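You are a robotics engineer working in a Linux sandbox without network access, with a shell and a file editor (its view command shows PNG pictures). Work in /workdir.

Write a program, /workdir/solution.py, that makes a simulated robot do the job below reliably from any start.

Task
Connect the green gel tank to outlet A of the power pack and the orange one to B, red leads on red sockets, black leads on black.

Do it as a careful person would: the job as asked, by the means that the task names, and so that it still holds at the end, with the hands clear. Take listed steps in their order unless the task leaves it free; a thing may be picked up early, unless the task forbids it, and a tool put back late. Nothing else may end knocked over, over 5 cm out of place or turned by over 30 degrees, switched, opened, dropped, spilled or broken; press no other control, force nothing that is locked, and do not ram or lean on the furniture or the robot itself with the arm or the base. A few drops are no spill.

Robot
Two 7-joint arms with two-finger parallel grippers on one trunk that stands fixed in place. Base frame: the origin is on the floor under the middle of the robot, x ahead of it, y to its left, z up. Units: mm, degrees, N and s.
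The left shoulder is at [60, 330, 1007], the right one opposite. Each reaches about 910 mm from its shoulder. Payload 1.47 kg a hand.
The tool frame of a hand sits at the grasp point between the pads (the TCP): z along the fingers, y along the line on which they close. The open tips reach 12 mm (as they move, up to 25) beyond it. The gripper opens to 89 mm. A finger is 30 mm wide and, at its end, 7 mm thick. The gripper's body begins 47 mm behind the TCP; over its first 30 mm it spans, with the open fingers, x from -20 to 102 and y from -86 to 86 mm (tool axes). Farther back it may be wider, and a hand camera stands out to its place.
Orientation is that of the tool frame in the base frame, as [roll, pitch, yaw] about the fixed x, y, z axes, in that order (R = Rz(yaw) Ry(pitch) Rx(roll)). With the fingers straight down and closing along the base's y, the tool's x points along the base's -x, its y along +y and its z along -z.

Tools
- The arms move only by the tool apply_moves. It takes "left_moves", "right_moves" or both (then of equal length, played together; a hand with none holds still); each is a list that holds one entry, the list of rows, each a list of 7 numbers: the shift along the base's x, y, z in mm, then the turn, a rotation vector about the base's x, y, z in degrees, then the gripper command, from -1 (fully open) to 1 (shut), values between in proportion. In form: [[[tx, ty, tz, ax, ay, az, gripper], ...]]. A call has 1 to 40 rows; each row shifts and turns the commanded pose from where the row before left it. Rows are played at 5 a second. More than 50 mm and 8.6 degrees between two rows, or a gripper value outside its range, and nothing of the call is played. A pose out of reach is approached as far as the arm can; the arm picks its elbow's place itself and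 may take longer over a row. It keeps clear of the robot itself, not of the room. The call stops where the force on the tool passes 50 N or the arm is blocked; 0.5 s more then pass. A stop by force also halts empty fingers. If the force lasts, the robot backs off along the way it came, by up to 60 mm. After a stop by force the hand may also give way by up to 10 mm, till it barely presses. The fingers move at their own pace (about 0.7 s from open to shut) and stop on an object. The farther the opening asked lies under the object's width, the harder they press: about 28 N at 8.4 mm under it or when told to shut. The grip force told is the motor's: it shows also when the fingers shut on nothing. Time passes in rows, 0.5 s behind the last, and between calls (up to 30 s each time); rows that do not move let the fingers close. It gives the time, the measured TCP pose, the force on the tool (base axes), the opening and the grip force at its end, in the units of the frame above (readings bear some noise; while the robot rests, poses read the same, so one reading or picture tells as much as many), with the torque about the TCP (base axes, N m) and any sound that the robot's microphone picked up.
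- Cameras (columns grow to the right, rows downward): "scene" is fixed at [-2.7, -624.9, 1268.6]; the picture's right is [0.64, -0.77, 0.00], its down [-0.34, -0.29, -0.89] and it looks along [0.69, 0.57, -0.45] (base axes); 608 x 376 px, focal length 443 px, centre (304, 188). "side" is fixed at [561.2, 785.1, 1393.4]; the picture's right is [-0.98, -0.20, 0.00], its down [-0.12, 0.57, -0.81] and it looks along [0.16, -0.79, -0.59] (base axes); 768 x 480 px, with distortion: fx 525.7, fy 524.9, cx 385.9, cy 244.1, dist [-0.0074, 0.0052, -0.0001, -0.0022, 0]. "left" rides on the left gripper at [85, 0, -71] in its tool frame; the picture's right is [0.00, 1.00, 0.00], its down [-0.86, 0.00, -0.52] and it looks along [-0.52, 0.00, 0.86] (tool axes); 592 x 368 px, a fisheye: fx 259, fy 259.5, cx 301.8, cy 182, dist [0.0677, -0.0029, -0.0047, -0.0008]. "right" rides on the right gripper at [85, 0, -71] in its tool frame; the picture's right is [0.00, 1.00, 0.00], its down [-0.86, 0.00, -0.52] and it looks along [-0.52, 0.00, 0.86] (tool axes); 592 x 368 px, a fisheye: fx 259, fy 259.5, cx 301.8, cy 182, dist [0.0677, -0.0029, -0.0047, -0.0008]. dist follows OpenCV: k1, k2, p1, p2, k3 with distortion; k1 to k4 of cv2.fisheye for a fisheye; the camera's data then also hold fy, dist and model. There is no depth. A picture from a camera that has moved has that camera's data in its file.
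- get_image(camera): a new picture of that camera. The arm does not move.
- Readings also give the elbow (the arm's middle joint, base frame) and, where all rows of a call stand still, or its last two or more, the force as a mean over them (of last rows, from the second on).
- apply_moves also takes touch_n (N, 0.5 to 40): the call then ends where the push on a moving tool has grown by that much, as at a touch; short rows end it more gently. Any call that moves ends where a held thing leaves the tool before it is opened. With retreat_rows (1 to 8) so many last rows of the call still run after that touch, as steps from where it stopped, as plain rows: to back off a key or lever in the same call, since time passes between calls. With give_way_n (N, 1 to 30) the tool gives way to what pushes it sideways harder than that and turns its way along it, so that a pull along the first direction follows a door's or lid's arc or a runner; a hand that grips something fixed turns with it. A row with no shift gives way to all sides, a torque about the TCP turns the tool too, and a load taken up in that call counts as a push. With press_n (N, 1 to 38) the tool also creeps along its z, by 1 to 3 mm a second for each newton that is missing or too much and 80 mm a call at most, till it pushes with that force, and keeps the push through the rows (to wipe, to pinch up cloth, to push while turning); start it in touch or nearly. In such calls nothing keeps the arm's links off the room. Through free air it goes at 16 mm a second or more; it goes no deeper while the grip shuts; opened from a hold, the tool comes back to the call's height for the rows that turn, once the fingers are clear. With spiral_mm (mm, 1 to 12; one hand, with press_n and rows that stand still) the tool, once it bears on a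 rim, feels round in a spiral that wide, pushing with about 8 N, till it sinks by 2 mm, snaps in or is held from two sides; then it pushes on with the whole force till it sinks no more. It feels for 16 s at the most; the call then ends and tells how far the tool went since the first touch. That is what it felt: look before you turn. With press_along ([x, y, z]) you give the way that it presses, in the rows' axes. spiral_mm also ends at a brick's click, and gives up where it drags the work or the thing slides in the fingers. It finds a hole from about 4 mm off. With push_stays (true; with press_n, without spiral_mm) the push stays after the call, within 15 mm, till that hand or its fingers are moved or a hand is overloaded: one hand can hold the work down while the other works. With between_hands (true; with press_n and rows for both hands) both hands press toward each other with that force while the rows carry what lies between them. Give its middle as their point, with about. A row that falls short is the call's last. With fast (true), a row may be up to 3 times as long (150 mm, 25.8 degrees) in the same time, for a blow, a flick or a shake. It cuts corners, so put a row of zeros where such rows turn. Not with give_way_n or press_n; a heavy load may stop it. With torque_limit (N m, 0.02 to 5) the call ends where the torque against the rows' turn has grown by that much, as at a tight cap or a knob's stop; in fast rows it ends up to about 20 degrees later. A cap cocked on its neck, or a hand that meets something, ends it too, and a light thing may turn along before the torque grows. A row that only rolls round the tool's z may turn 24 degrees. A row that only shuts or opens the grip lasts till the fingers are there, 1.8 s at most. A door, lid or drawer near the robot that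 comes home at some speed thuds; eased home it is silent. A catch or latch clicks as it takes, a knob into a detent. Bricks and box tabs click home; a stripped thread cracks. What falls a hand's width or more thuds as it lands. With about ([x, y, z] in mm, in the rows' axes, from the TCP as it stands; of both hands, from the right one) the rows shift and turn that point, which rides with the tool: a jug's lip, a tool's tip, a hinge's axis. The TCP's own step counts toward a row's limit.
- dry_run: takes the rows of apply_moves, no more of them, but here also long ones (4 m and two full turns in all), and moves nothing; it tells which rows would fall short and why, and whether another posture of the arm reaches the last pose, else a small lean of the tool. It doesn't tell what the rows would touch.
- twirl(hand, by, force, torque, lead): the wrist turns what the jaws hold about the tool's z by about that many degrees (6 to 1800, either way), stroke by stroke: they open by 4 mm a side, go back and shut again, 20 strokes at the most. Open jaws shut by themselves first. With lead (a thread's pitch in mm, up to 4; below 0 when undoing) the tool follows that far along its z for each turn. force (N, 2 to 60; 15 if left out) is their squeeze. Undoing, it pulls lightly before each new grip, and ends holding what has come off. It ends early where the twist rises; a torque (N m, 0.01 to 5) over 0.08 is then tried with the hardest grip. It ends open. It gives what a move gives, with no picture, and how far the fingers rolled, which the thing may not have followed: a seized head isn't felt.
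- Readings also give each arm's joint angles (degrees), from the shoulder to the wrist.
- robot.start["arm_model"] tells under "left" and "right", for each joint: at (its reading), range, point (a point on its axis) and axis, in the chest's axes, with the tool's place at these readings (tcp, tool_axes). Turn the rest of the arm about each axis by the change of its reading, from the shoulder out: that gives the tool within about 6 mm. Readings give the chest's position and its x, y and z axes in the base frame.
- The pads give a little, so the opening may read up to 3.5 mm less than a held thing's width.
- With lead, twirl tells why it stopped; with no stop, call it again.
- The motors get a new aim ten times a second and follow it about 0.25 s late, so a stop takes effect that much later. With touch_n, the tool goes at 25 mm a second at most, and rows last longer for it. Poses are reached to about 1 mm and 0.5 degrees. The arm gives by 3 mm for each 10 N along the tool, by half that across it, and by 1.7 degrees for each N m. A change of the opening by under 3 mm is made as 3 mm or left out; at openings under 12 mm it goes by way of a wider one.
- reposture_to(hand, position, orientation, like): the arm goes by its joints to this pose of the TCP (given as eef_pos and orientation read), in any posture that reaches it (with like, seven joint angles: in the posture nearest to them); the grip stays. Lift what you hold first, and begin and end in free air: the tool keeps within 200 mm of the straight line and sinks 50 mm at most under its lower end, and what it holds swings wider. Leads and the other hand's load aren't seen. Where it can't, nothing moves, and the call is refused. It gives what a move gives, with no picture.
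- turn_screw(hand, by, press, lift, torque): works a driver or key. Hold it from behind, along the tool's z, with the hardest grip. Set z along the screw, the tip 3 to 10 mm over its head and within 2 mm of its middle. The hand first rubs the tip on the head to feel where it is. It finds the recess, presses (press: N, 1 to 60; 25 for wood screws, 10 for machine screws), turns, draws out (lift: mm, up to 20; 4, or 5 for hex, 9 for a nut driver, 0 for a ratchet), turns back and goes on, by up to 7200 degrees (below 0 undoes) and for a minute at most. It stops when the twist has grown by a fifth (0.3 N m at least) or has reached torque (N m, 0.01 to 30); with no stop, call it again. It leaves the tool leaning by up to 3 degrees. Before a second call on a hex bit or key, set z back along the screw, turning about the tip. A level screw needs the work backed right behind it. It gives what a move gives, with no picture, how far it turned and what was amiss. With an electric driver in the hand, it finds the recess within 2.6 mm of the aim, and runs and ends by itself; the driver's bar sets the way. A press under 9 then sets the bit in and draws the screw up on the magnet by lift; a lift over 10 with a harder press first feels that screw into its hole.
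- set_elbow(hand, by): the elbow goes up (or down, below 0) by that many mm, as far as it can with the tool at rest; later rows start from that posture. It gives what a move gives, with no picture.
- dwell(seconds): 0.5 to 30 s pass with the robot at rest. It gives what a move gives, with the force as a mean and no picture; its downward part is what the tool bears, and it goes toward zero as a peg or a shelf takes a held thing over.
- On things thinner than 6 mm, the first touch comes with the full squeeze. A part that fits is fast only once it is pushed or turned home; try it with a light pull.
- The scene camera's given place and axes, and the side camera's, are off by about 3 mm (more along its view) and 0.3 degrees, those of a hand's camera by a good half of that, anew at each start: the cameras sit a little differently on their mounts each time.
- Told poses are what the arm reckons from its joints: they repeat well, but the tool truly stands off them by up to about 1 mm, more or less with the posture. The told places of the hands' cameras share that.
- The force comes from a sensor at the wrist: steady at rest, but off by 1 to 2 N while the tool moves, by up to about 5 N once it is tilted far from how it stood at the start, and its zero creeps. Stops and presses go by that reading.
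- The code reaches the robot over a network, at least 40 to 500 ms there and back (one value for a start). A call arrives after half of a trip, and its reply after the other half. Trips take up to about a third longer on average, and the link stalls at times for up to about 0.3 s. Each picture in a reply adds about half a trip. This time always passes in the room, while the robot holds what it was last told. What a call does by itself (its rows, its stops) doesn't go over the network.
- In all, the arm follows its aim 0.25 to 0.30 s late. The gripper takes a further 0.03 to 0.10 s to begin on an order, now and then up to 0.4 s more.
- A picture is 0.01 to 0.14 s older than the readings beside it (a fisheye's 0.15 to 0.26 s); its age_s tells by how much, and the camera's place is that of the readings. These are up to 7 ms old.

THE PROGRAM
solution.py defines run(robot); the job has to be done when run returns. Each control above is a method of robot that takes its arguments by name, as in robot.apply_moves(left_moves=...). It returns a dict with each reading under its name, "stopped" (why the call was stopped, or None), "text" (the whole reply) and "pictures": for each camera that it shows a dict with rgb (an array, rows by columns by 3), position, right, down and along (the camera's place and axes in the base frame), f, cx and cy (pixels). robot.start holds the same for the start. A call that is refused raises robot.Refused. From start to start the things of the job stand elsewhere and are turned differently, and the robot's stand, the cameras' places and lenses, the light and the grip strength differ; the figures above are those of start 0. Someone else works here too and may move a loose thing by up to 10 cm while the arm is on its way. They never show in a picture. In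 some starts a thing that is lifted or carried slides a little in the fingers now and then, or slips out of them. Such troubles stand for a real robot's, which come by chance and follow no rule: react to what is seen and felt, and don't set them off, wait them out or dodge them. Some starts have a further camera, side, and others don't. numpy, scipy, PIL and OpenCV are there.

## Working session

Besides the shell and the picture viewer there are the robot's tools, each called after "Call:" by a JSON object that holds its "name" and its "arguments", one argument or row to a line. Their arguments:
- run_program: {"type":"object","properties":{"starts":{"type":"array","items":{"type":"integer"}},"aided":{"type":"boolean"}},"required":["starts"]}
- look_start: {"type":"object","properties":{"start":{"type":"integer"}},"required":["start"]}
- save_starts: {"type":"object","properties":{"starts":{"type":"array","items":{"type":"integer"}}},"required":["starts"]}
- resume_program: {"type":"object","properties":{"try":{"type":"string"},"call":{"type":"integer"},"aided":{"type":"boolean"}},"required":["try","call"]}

Start 0 reads:
t: 0.0
left_eef_pos: [436.7, 153.6, 1035.2]
left_orientation: [180.0, 0.0, -180.0]
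left_wrist_force: [0.0, 0.0, 0.0]
left_torque: [0.0, 0.0, 0.0]
left_gripper_width: 88.8
left_gripper_force: 0.0
left_joint angles: [40.0, -12.6, -13.5, 118.6, -3.0, 73.7, -152.3]
left_elbow: [57.1, 348.0, 1304.1]
right_eef_pos: [370.5, -127.2, 1125.7]
right_orientation: [179.9, 0.0, 179.9]
right_wrist_force: [0.0, 0.0, 0.0]
right_torque: [0.0, 0.0, 0.0]
right_gripper_width: 88.8
right_gripper_force: 0.1
right_joint angles: [57.0, -21.0, -18.5, 110.4, -6.5, 89.5, -140.3]
right_elbow: [42.3, -388.0, 1298.2]
chest position: [0.0, 0.1, 1007.0]
chest axes: [[1.0, -0.0004, 0.0], [0.0004, 1.0, 0.0], [0.0, 0.0, 1.0]]
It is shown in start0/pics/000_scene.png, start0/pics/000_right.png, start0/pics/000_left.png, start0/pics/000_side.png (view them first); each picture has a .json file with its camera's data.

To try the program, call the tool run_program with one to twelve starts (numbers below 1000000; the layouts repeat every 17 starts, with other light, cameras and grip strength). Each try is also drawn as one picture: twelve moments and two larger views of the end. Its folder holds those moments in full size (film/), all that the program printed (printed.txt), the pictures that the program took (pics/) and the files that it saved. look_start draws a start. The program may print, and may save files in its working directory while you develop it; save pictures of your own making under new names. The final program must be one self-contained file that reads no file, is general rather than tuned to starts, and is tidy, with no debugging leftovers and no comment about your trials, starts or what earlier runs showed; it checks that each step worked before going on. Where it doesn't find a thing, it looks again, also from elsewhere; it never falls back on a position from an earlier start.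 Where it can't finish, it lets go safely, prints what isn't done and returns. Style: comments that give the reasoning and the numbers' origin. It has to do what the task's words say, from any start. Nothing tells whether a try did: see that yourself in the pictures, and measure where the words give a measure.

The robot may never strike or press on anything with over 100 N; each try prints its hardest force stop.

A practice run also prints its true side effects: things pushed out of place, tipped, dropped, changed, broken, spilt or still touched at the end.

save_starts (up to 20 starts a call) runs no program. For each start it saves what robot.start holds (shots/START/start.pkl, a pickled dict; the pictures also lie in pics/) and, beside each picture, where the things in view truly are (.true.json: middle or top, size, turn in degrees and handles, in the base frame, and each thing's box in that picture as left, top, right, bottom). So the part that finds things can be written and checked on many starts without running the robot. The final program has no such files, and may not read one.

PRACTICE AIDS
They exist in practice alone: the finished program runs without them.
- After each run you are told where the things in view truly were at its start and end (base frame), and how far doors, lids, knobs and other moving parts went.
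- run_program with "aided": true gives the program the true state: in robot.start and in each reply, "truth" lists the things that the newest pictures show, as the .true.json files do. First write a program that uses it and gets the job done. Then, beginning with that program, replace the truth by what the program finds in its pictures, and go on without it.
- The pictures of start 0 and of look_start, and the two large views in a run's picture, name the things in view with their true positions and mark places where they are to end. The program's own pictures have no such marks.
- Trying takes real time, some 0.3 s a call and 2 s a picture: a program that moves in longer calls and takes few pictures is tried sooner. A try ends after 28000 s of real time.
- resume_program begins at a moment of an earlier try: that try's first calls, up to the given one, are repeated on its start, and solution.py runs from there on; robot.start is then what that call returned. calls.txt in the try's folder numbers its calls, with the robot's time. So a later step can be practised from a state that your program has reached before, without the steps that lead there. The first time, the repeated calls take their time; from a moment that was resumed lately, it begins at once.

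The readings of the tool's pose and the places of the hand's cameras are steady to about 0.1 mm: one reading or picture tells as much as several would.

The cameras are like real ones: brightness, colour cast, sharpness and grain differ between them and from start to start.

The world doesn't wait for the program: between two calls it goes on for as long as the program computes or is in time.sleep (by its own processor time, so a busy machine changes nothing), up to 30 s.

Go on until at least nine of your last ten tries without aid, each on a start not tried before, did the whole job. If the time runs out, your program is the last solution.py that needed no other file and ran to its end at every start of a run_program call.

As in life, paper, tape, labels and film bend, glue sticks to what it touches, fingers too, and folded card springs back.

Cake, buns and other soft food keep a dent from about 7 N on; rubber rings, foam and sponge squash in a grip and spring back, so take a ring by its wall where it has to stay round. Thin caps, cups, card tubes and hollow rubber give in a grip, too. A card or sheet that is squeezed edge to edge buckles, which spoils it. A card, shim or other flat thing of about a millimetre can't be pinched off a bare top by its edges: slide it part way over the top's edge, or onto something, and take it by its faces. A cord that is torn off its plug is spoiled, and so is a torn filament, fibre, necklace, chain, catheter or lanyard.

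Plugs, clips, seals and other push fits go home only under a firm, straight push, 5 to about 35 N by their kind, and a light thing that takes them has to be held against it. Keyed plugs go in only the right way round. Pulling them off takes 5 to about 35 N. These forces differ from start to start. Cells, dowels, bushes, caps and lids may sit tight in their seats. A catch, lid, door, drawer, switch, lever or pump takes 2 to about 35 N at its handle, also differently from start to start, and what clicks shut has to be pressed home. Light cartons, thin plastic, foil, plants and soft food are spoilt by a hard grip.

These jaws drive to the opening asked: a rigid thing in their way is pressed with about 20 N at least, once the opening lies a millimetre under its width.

```bash
cd /workdir; ls -laR . | head -50; cat start0/pics/*.json; nproc; python3 -V; python3 -c "import cv2, scipy, numpy; print(cv2.__version__, scipy.__version__, numpy.__version__)"
```

```text
.:
total 16
drwxr-xr-x  4 agent agent 4096 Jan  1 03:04 .
drwxr-xr-x 22 root  root  4096 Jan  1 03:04 ..
drwxr-xr-x  2 agent agent 4096 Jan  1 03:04 pics
drwxr-xr-x  3 agent agent 4096 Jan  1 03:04 start0

./pics:
total 8
drwxr-xr-x 2 agent agent 4096 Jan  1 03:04 .
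drwxr-xr-x 4 agent agent 4096 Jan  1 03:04 ..

./start0:
total 12
drwxr-xr-x 3 agent agent 4096 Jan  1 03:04 .
drwxr-xr-x 4 agent agent 4096 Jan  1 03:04 ..
drwxr-xr-x 2 agent agent 4096 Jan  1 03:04 pics

./start0/pics:
total 1468
drwxr-xr-x 2 agent agent   4096 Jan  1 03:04 .
drwxr-xr-x 3 agent agent   4096 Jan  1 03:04 ..
-rw-r--r-- 1 agent agent    272 Jan  1  1970 000_left.json
-rw-r--r-- 1 agent agent 281634 Jan  1  1970 000_left.png
-rw-r--r-- 1 agent agent    269 Jan  1  1970 000_right.json
-rw-r--r-- 1 agent agent 290533 Jan  1  1970 000_right.png
-rw-r--r-- 1 agent agent    196 Jan  1  1970 000_scene.json
-rw-r--r-- 1 agent agent 405153 Jan  1  1970 000_scene.png
-rw-r--r-- 1 agent agent    275 Jan  1  1970 000_side.json
-rw-r--r-- 1 agent agent 497295 Jan  1  1970 000_side.png
{"position": [352.0, 153.4, 1106.7], "right": [-0.0001, 1.0, -0.0007], "down": [0.8556, 0.0004, 0.5176], "along": [0.5176, -0.0006, -0.8556], "f": 259.0, "cx": 301.8, "cy": 182.0, "fy": 259.5, "dist": [0.0677, -0.0029, -0.0047, -0.0008], "model": "fisheye", "age_s": 0.23}{"position": [285.3, -126.9, 1196.3], "right": [0.001, 1.0, 0.0], "down": [0.8559, -0.0009, 0.5172], "along": [0.5172, -0.0006, -0.8559], "f": 259.0, "cx": 301.8, "cy": 182.0, "fy": 259.5, "dist": [0.0677, -0.0029, -0.0047, -0.0008], "model": "fisheye", "age_s": 0.182}{"position": [-2.7, -624.9, 1268.6], "right": [0.6378, -0.7702, 0.0], "down": [-0.3445, -0.2853, -0.8944], "along": [0.6888, 0.5705, -0.4473], "f": 443.0, "cx": 304.0, "cy": 188.0, "age_s": 0.049}{"position": [561.2, 785.1, 1393.4], "right": [-0.98, -0.1992, 0.0], "down": [-0.1168, 0.5745, -0.8101], "along": [0.1613, -0.7939, -0.5863], "f": 525.7, "cx": 385.9, "cy": 244.1, "fy": 524.9, "dist": [-0.0074, 0.0052, -0.0001, -0.0022, 0], "model": "radial", "age_s":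 0.035}2
Python 3.13.15
4.12.0 1.16.1 2.3.5
```

View /workdir/start0/pics/000_scene.png

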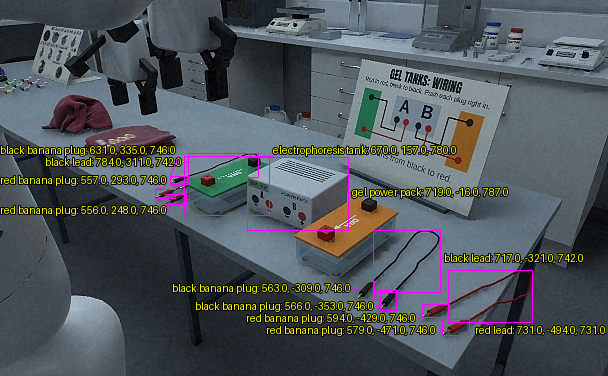

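View /workdir/start0/pics/000_right.png

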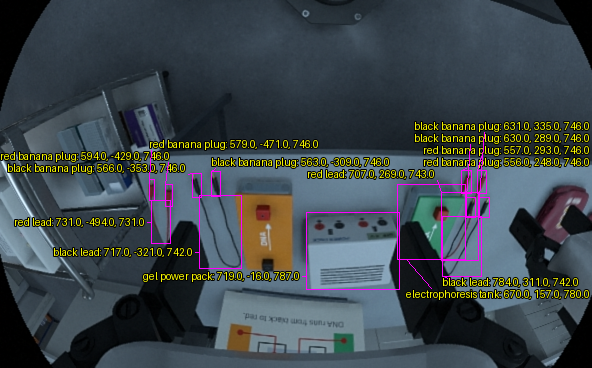

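View /workdir/start0/pics/000_left.png

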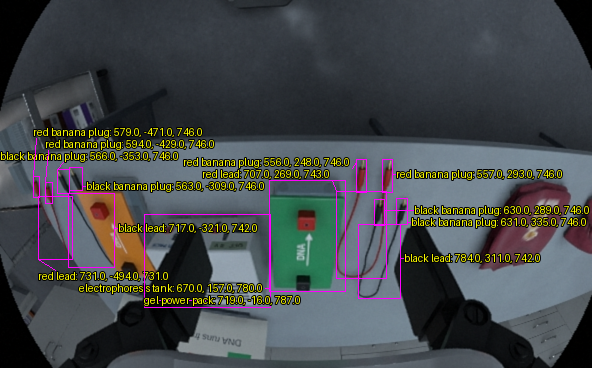

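View /workdir/start0/pics/000_side.png

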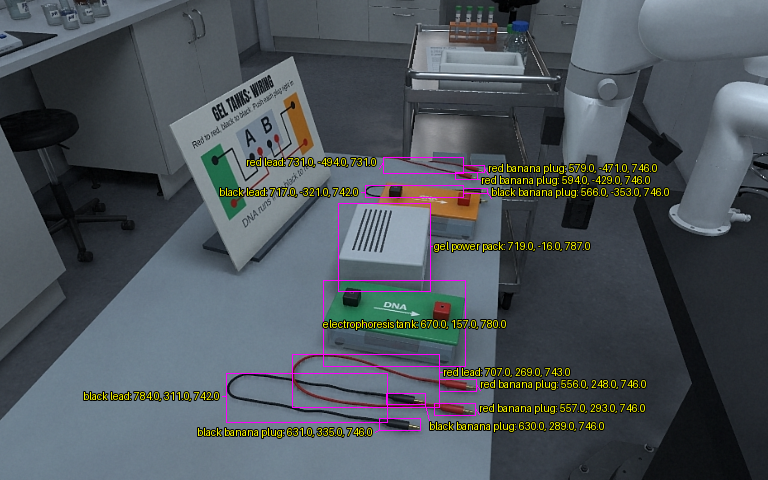

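Call:
{"name": "save_starts", "arguments": {
  "starts": [0,1,2,3,4,5,6,7,8,9,10,11,12,13,14,15,16]
}}

```text
shots/0: start.pkl, pics/000_scene.true.json, pics/000_right.true.json, pics/000_left.true.json, pics/000_side.true.json
shots/1: start.pkl, pics/000_scene.true.json, pics/000_right.true.json, pics/000_left.true.json, pics/000_side.true.json
shots/2: start.pkl, pics/000_scene.true.json, pics/000_right.true.json, pics/000_left.true.json, pics/000_side.true.json
shots/3: start.pkl, pics/000_scene.true.json, pics/000_right.true.json, pics/000_left.true.json, pics/000_side.true.json
shots/4: start.pkl, pics/000_scene.true.json, pics/000_right.true.json, pics/000_left.true.json, pics/000_side.true.json
shots/5: start.pkl, pics/000_scene.true.json, pics/000_right.true.json, pics/000_left.true.json, pics/000_side.true.json
shots/6: start.pkl, pics/000_scene.true.json, pics/000_right.true.json, pics/000_left.true.json, pics/000_side.true.json
shots/7: start.pkl, pics/000_scene.true.json, pics/000_right.true.json, pics/000_left.true.json, pics/000_side.true.json
shots/8: start.pkl, pics/000_scene.true.json, pics/000_right.true.json, pics/000_left.true.json, pics/000_side.true.json
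shots/9: start.pkl, pics/000_scene.true.json, pics/000_right.true.json, pics/000_left.true.json, pics/000_side.true.json
shots/10: start.pkl, pics/000_scene.true.json, pics/000_right.true.json, pics/000_left.true.json, pics/000_side.true.json
shots/11: start.pkl, pics/000_scene.true.json, pics/000_right.true.json, pics/000_left.true.json, pics/000_side.true.json
shots/12: start.pkl, pics/000_scene.true.json, pics/000_right.true.json, pics/000_left.true.json, pics/000_side.true.json
shots/13: start.pkl, pics/000_scene.true.json, pics/000_right.true.json, pics/000_left.true.json, pics/000_side.true.json
shots/14: start.pkl, pics/000_scene.true.json, pics/000_right.true.json, pics/000_left.true.json, pics/000_side.true.json
shots/15: start.pkl, pics/000_scene.true.json, pics/000_right.true.json, pics/000_left.true.json, pics/000_side.true.json
shots/16: start.pkl, pics/000_scene.true.json, pics/000_right.true.json, pics/000_left.true.json, pics/000_side.true.json
```

```bash
cd /workdir; ls -R shots/0; cat shots/0/pics/000_scene.true.json; echo; python3 -c "
import pickle
s=pickle.load(open('shots/0/start.pkl','rb'))
for k,v in s.items():
    if k=='pictures':
        for c,p in v.items(): print(c,{a:(b if a!='rgb' else b.shape) for a,b in p.items()})
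    else: print(k,v)
"
```

```text
shots/0:
pics
start.pkl

shots/0/pics:
000_left.json
000_left.png
000_left.true.json
000_right.json
000_right.png
000_right.true.json
000_scene.json
000_scene.png
000_scene.true.json
000_side.json
000_side.png
000_side.true.json
{"time_s": 0.0, "things": [{"name": "red lead", "centre": [707.0, 269.0, 743.0], "corners": [[802.0, 238.0, 743.0], [803.0, 292.0, 746.0], [584.0, 293.0, 746.0], [583.0, 248.0, 746.0]], "top_z": 746.0}, {"name": "red banana plug", "centre": [556.0, 248.0, 746.0], "size": [12.0, 12.0, 58.0], "yaw": -91.0, "tilt": 90, "foot_top_z": [740.0, 752.0], "box": [165, 194, 186, 204]}, {"name": "red banana plug", "centre": [557.0, 293.0, 746.0], "size": [12.0, 12.0, 58.0], "yaw": -91.0, "tilt": 90, "foot_top_z": [740.0, 752.0], "box": [155, 189, 175, 198]}, {"name": "black lead", "centre": [784.0, 311.0, 742.0], "corners": [[657.0, 289.0, 746.0], [895.0, 296.0, 742.0], [895.0, 328.0, 742.0], [658.0, 334.0, 746.0]], "top_z": 746.0, "box": [188, 153, 258, 177]}, {"name": "black banana plug", "centre": [630.0, 289.0, 746.0], "size": [12.0, 12.0, 58.0], "yaw": -91.0, "tilt": 90, "foot_top_z": [740.0, 752.0]}, {"name": "black banana plug", "centre": [631.0, 335.0, 746.0], "size": [12.0, 12.0, 58.0], "yaw": -91.0, "tilt": 90, "foot_top_z": [740.0, 752.0], "box": [170, 176, 188, 184]}, {"name": "black lead", "centre": [717.0, -321.0, 742.0], "corners": [[593.0, -352.0, 746.0], [822.0, -332.0, 742.0], [825.0, -297.0, 742.0], [590.0, -307.0, 746.0]], "top_z": 746.0, "box": [373, 230, 440, 292]}, {"name": "black banana plug", "centre": [563.0, -309.0, 746.0], "size": [12.0, 12.0, 58.0], "yaw": -86.0, "tilt": 90, "foot_top_z": [740.0, 752.0], "box": [357, 281, 374, 299]}, {"name": "black banana plug", "centre": [566.0, -353.0, 746.0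], "size": [12.0, 12.0, 58.0], "yaw": -86.0, "tilt": 90, "foot_top_z": [740.0, 752.0], "box": [380, 290, 396, 310]}, {"name": "red lead", "centre": [731.0, -494.0, 731.0], "corners": [[839.0, -526.0, 703.0], [840.0, -519.0, 720.0], [619.0, -438.0, 746.0], [604.0, -480.0, 746.0]], "top_z": 746.0, "box": [448, 270, 532, 322]}, {"name": "red banana plug", "centre": [594.0, -429.0, 746.0], "size": [12.0, 12.0, 58.0], "yaw": -111.0, "tilt": 90, "foot_top_z": [738.0, 753.0], "box": [422, 304, 449, 317]}, {"name": "red banana plug", "centre": [579.0, -471.0, 746.0], "size": [12.0, 12.0, 58.0], "yaw": -110.0, "tilt": 90, "foot_top_z": [738.0, 753.0], "box": [442, 319, 469, 335]}, {"name": "electrophoresis tank", "centre": [670.0, 157.0, 780.0], "size": [216.0, 110.0, 81.0], "yaw": 178.0, "tilt": 0, "foot_top_z": [740.0, 821.0], "box": [184, 156, 269, 215]}, {"name": "gel power pack", "centre": [719.0, -16.0, 787.0], "size": [190.0, 150.0, 94.0], "yaw": -87.0, "tilt": 0, "foot_top_z": [740.0, 834.0], "box": [247, 157, 348, 230]}]}
stopped None
text t: 0.0
left_eef_pos: [436.7, 153.6, 1035.2]
left_orientation: [180.0, 0.0, -180.0]
left_wrist_force: [0.0, 0.0, 0.0]
left_torque: [0.0, 0.0, 0.0]
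left_gripper_width: 88.8
left_gripper_force: 0.0
left_joint angles: [40.0, -12.6, -13.5, 118.6, -3.0, 73.7, -152.3]
left_elbow: [57.1, 348.0, 1304.1]
right_eef_pos: [370.5, -127.2, 1125.7]
right_orientation: [179.9, 0.0, 179.9]
right_wrist_force: [0.0, 0.0, 0.0]
right_torque: [0.0, 0.0, 0.0]
right_gripper_width: 88.8
right_gripper_force: 0.1
right_joint angles: [57.0, -21.0, -18.5, 110.4, -6.5, 89.5, -140.3]
right_elbow: [42.3, -388.0, 1298.2]
chest position: [0.0, 0.1, 1007.0]
chest axes: [[1.0, -0.0004, 0.0], [0.0004, 1.0, 0.0], [0.0, 0.0, 1.0]]
t 0.0
left_eef_pos [436.7, 153.6, 1035.2]
left_orientation [180.0, 0.0, -180.0]
left_wrist_force [0.0, 0.0, 0.0]
left_torque [0.0, 0.0, 0.0]
left_gripper_width 88.8
left_gripper_force 0.0
left_joint angles [40.0, -12.6, -13.5, 118.6, -3.0, 73.7, -152.3]
left_elbow [57.1, 348.0, 1304.1]
right_eef_pos [370.5, -127.2, 1125.7]
right_orientation [179.9, 0.0, 179.9]
right_wrist_force [0.0, 0.0, 0.0]
right_torque [0.0, 0.0, 0.0]
right_gripper_width 88.8
right_gripper_force 0.1
right_joint angles [57.0, -21.0, -18.5, 110.4, -6.5, 89.5, -140.3]
right_elbow [42.3, -388.0, 1298.2]
chest position [0.0, 0.1, 1007.0]
chest axes [[1.0, -0.0004, 0.0], [0.0004, 1.0, 0.0], [0.0, 0.0, 1.0]]
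scene {'position': array([  -2.7, -624.9, 1268.6]), 'right': array([ 0.6378, -0.7702,  0.    ]), 'down': array([-0.3445, -0.2853, -0.8944]), 'along': array([ 0.6888,  0.5705, -0.4473]), 'f': 443.0, 'cx': 304.0, 'cy': 188.0, 'age_s': 0.049, 'rgb': (376, 608, 3)}
right {'position': array([ 285.3, -126.9, 1196.3]), 'right': array([0.001, 1.   , 0.   ]), 'down': array([ 0.8559, -0.0009,  0.5172]), 'along': array([ 5.172e-01, -6.000e-04, -8.559e-01]), 'f': 259.0, 'cx': 301.8, 'cy': 182.0, 'fy': 259.5, 'dist': array([ 0.0677, -0.0029, -0.0047, -0.0008]), 'model': 'fisheye', 'age_s': 0.182, 'rgb': (368, 592, 3)}
left {'position': array([ 352. ,  153.4, 1106.7]), 'right': array([-1.e-04,  1.e+00, -7.e-04]), 'down': array([8.556e-01, 4.000e-04, 5.176e-01]), 'along': array([ 5.176e-01, -6.000e-04, -8.556e-01]), 'f': 259.0, 'cx': 301.8, 'cy': 182.0, 'fy': 259.5, 'dist': array([ 0.0677, -0.0029, -0.0047, -0.0008]), 'model': 'fisheye', 'age_s': 0.23, 'rgb': (368, 592, 3)}
side {'position': array([ 561.2,  785.1, 1393.4]), 'right': array([-0.98  , -0.1992,  0.    ]), 'down': array([-0.1168,  0.5745, -0.8101]), 'along': array([ 0.1613, -0.7939, -0.5863]), 'f': 525.7, 'cx': 385.9, 'cy': 244.1, 'fy': 524.9, 'dist': array([-0.0074,  0.0052, -0.0001, -0.0022,  0.    ]), 'model': 'radial', 'age_s': 0.035, 'rgb': (480, 768, 3)}
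arm_model {'left': {'at': [40.02, -12.57, -13.47, 118.59, -3.04, 73.67, -152.3], 'range': [[-175.0, 175.0], [-116.0, 118.0], [-175.0, 175.0], [-3.0, 181.0], [-175.0, 175.0], [-95.0, 178.0], [-175.0, 175.0]], 'point': [[60.0, 330.0, 0.0], [60.0, 330.0, 0.0], [11.2, 371.0, 286.0], [57.2, 348.3, 297.1], [369.3, 189.0, 275.1], [369.3, 189.0, 275.1], [436.6, 153.7, 178.0]], 'axis': [[0.0, 0.0, -1.0], [0.6431, 0.7658, 0.0], [0.1667, -0.14, -0.976], [0.4512, 0.891, -0.0507], [-0.8496, 0.4462, 0.2812], [0.465, 0.8853, 0.0002], [0.0, -0.0002, 1.0]], 'slides': [False, False, False, False, False, False, False], 'tcp': [436.6, 153.7, 28.3], 'tool_axes': [[-1.0, 0.0003, 0.0], [0.0003, 1.0, 0.0002], [0.0, 0.0002, -1.0]]}, 'right': {'at': [56.98, -20.96, -18.55, 110.44, -6.46, 89.5, -140.31], 'range': [[-175.0, 175.0], [-116.0, 118.0], [-175.0, 175.0], [-3.0, 181.0], [-175.0, 175.0], [-95.0, 178.0], [-175.0, 175.0]], 'point': [[60.0, -330.0, 0.0], [60.0, -330.0, 0.0], [2.9, -417.9, 273.6], [42.2, -388.0, 291.4], [312.1, -175.9, 365.6], [312.1, -175.9, 365.6], [370.6, -127.3, 268.6]], 'axis': [[0.0, 0.0, 1.0], [-0.8385, 0.5449, 0.0], [-0.1949, -0.2999, 0.9338], [-0.6331, 0.7657, 0.1138], [0.77, 0.6379, -0.0083], [-0.638, 0.7701, 0.0013], [-0.0005, 0.0013, -1.0]], 'slides': [False, False, False, False, False, False, False], 'tcp': [370.5, -127.1, 118.8], 'tool_axes': [[-1.0, 0.0009, 0.0005], [0.0009, 1.0, 0.0013], [-0.0005, 0.0013, -1.0]]}}
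```

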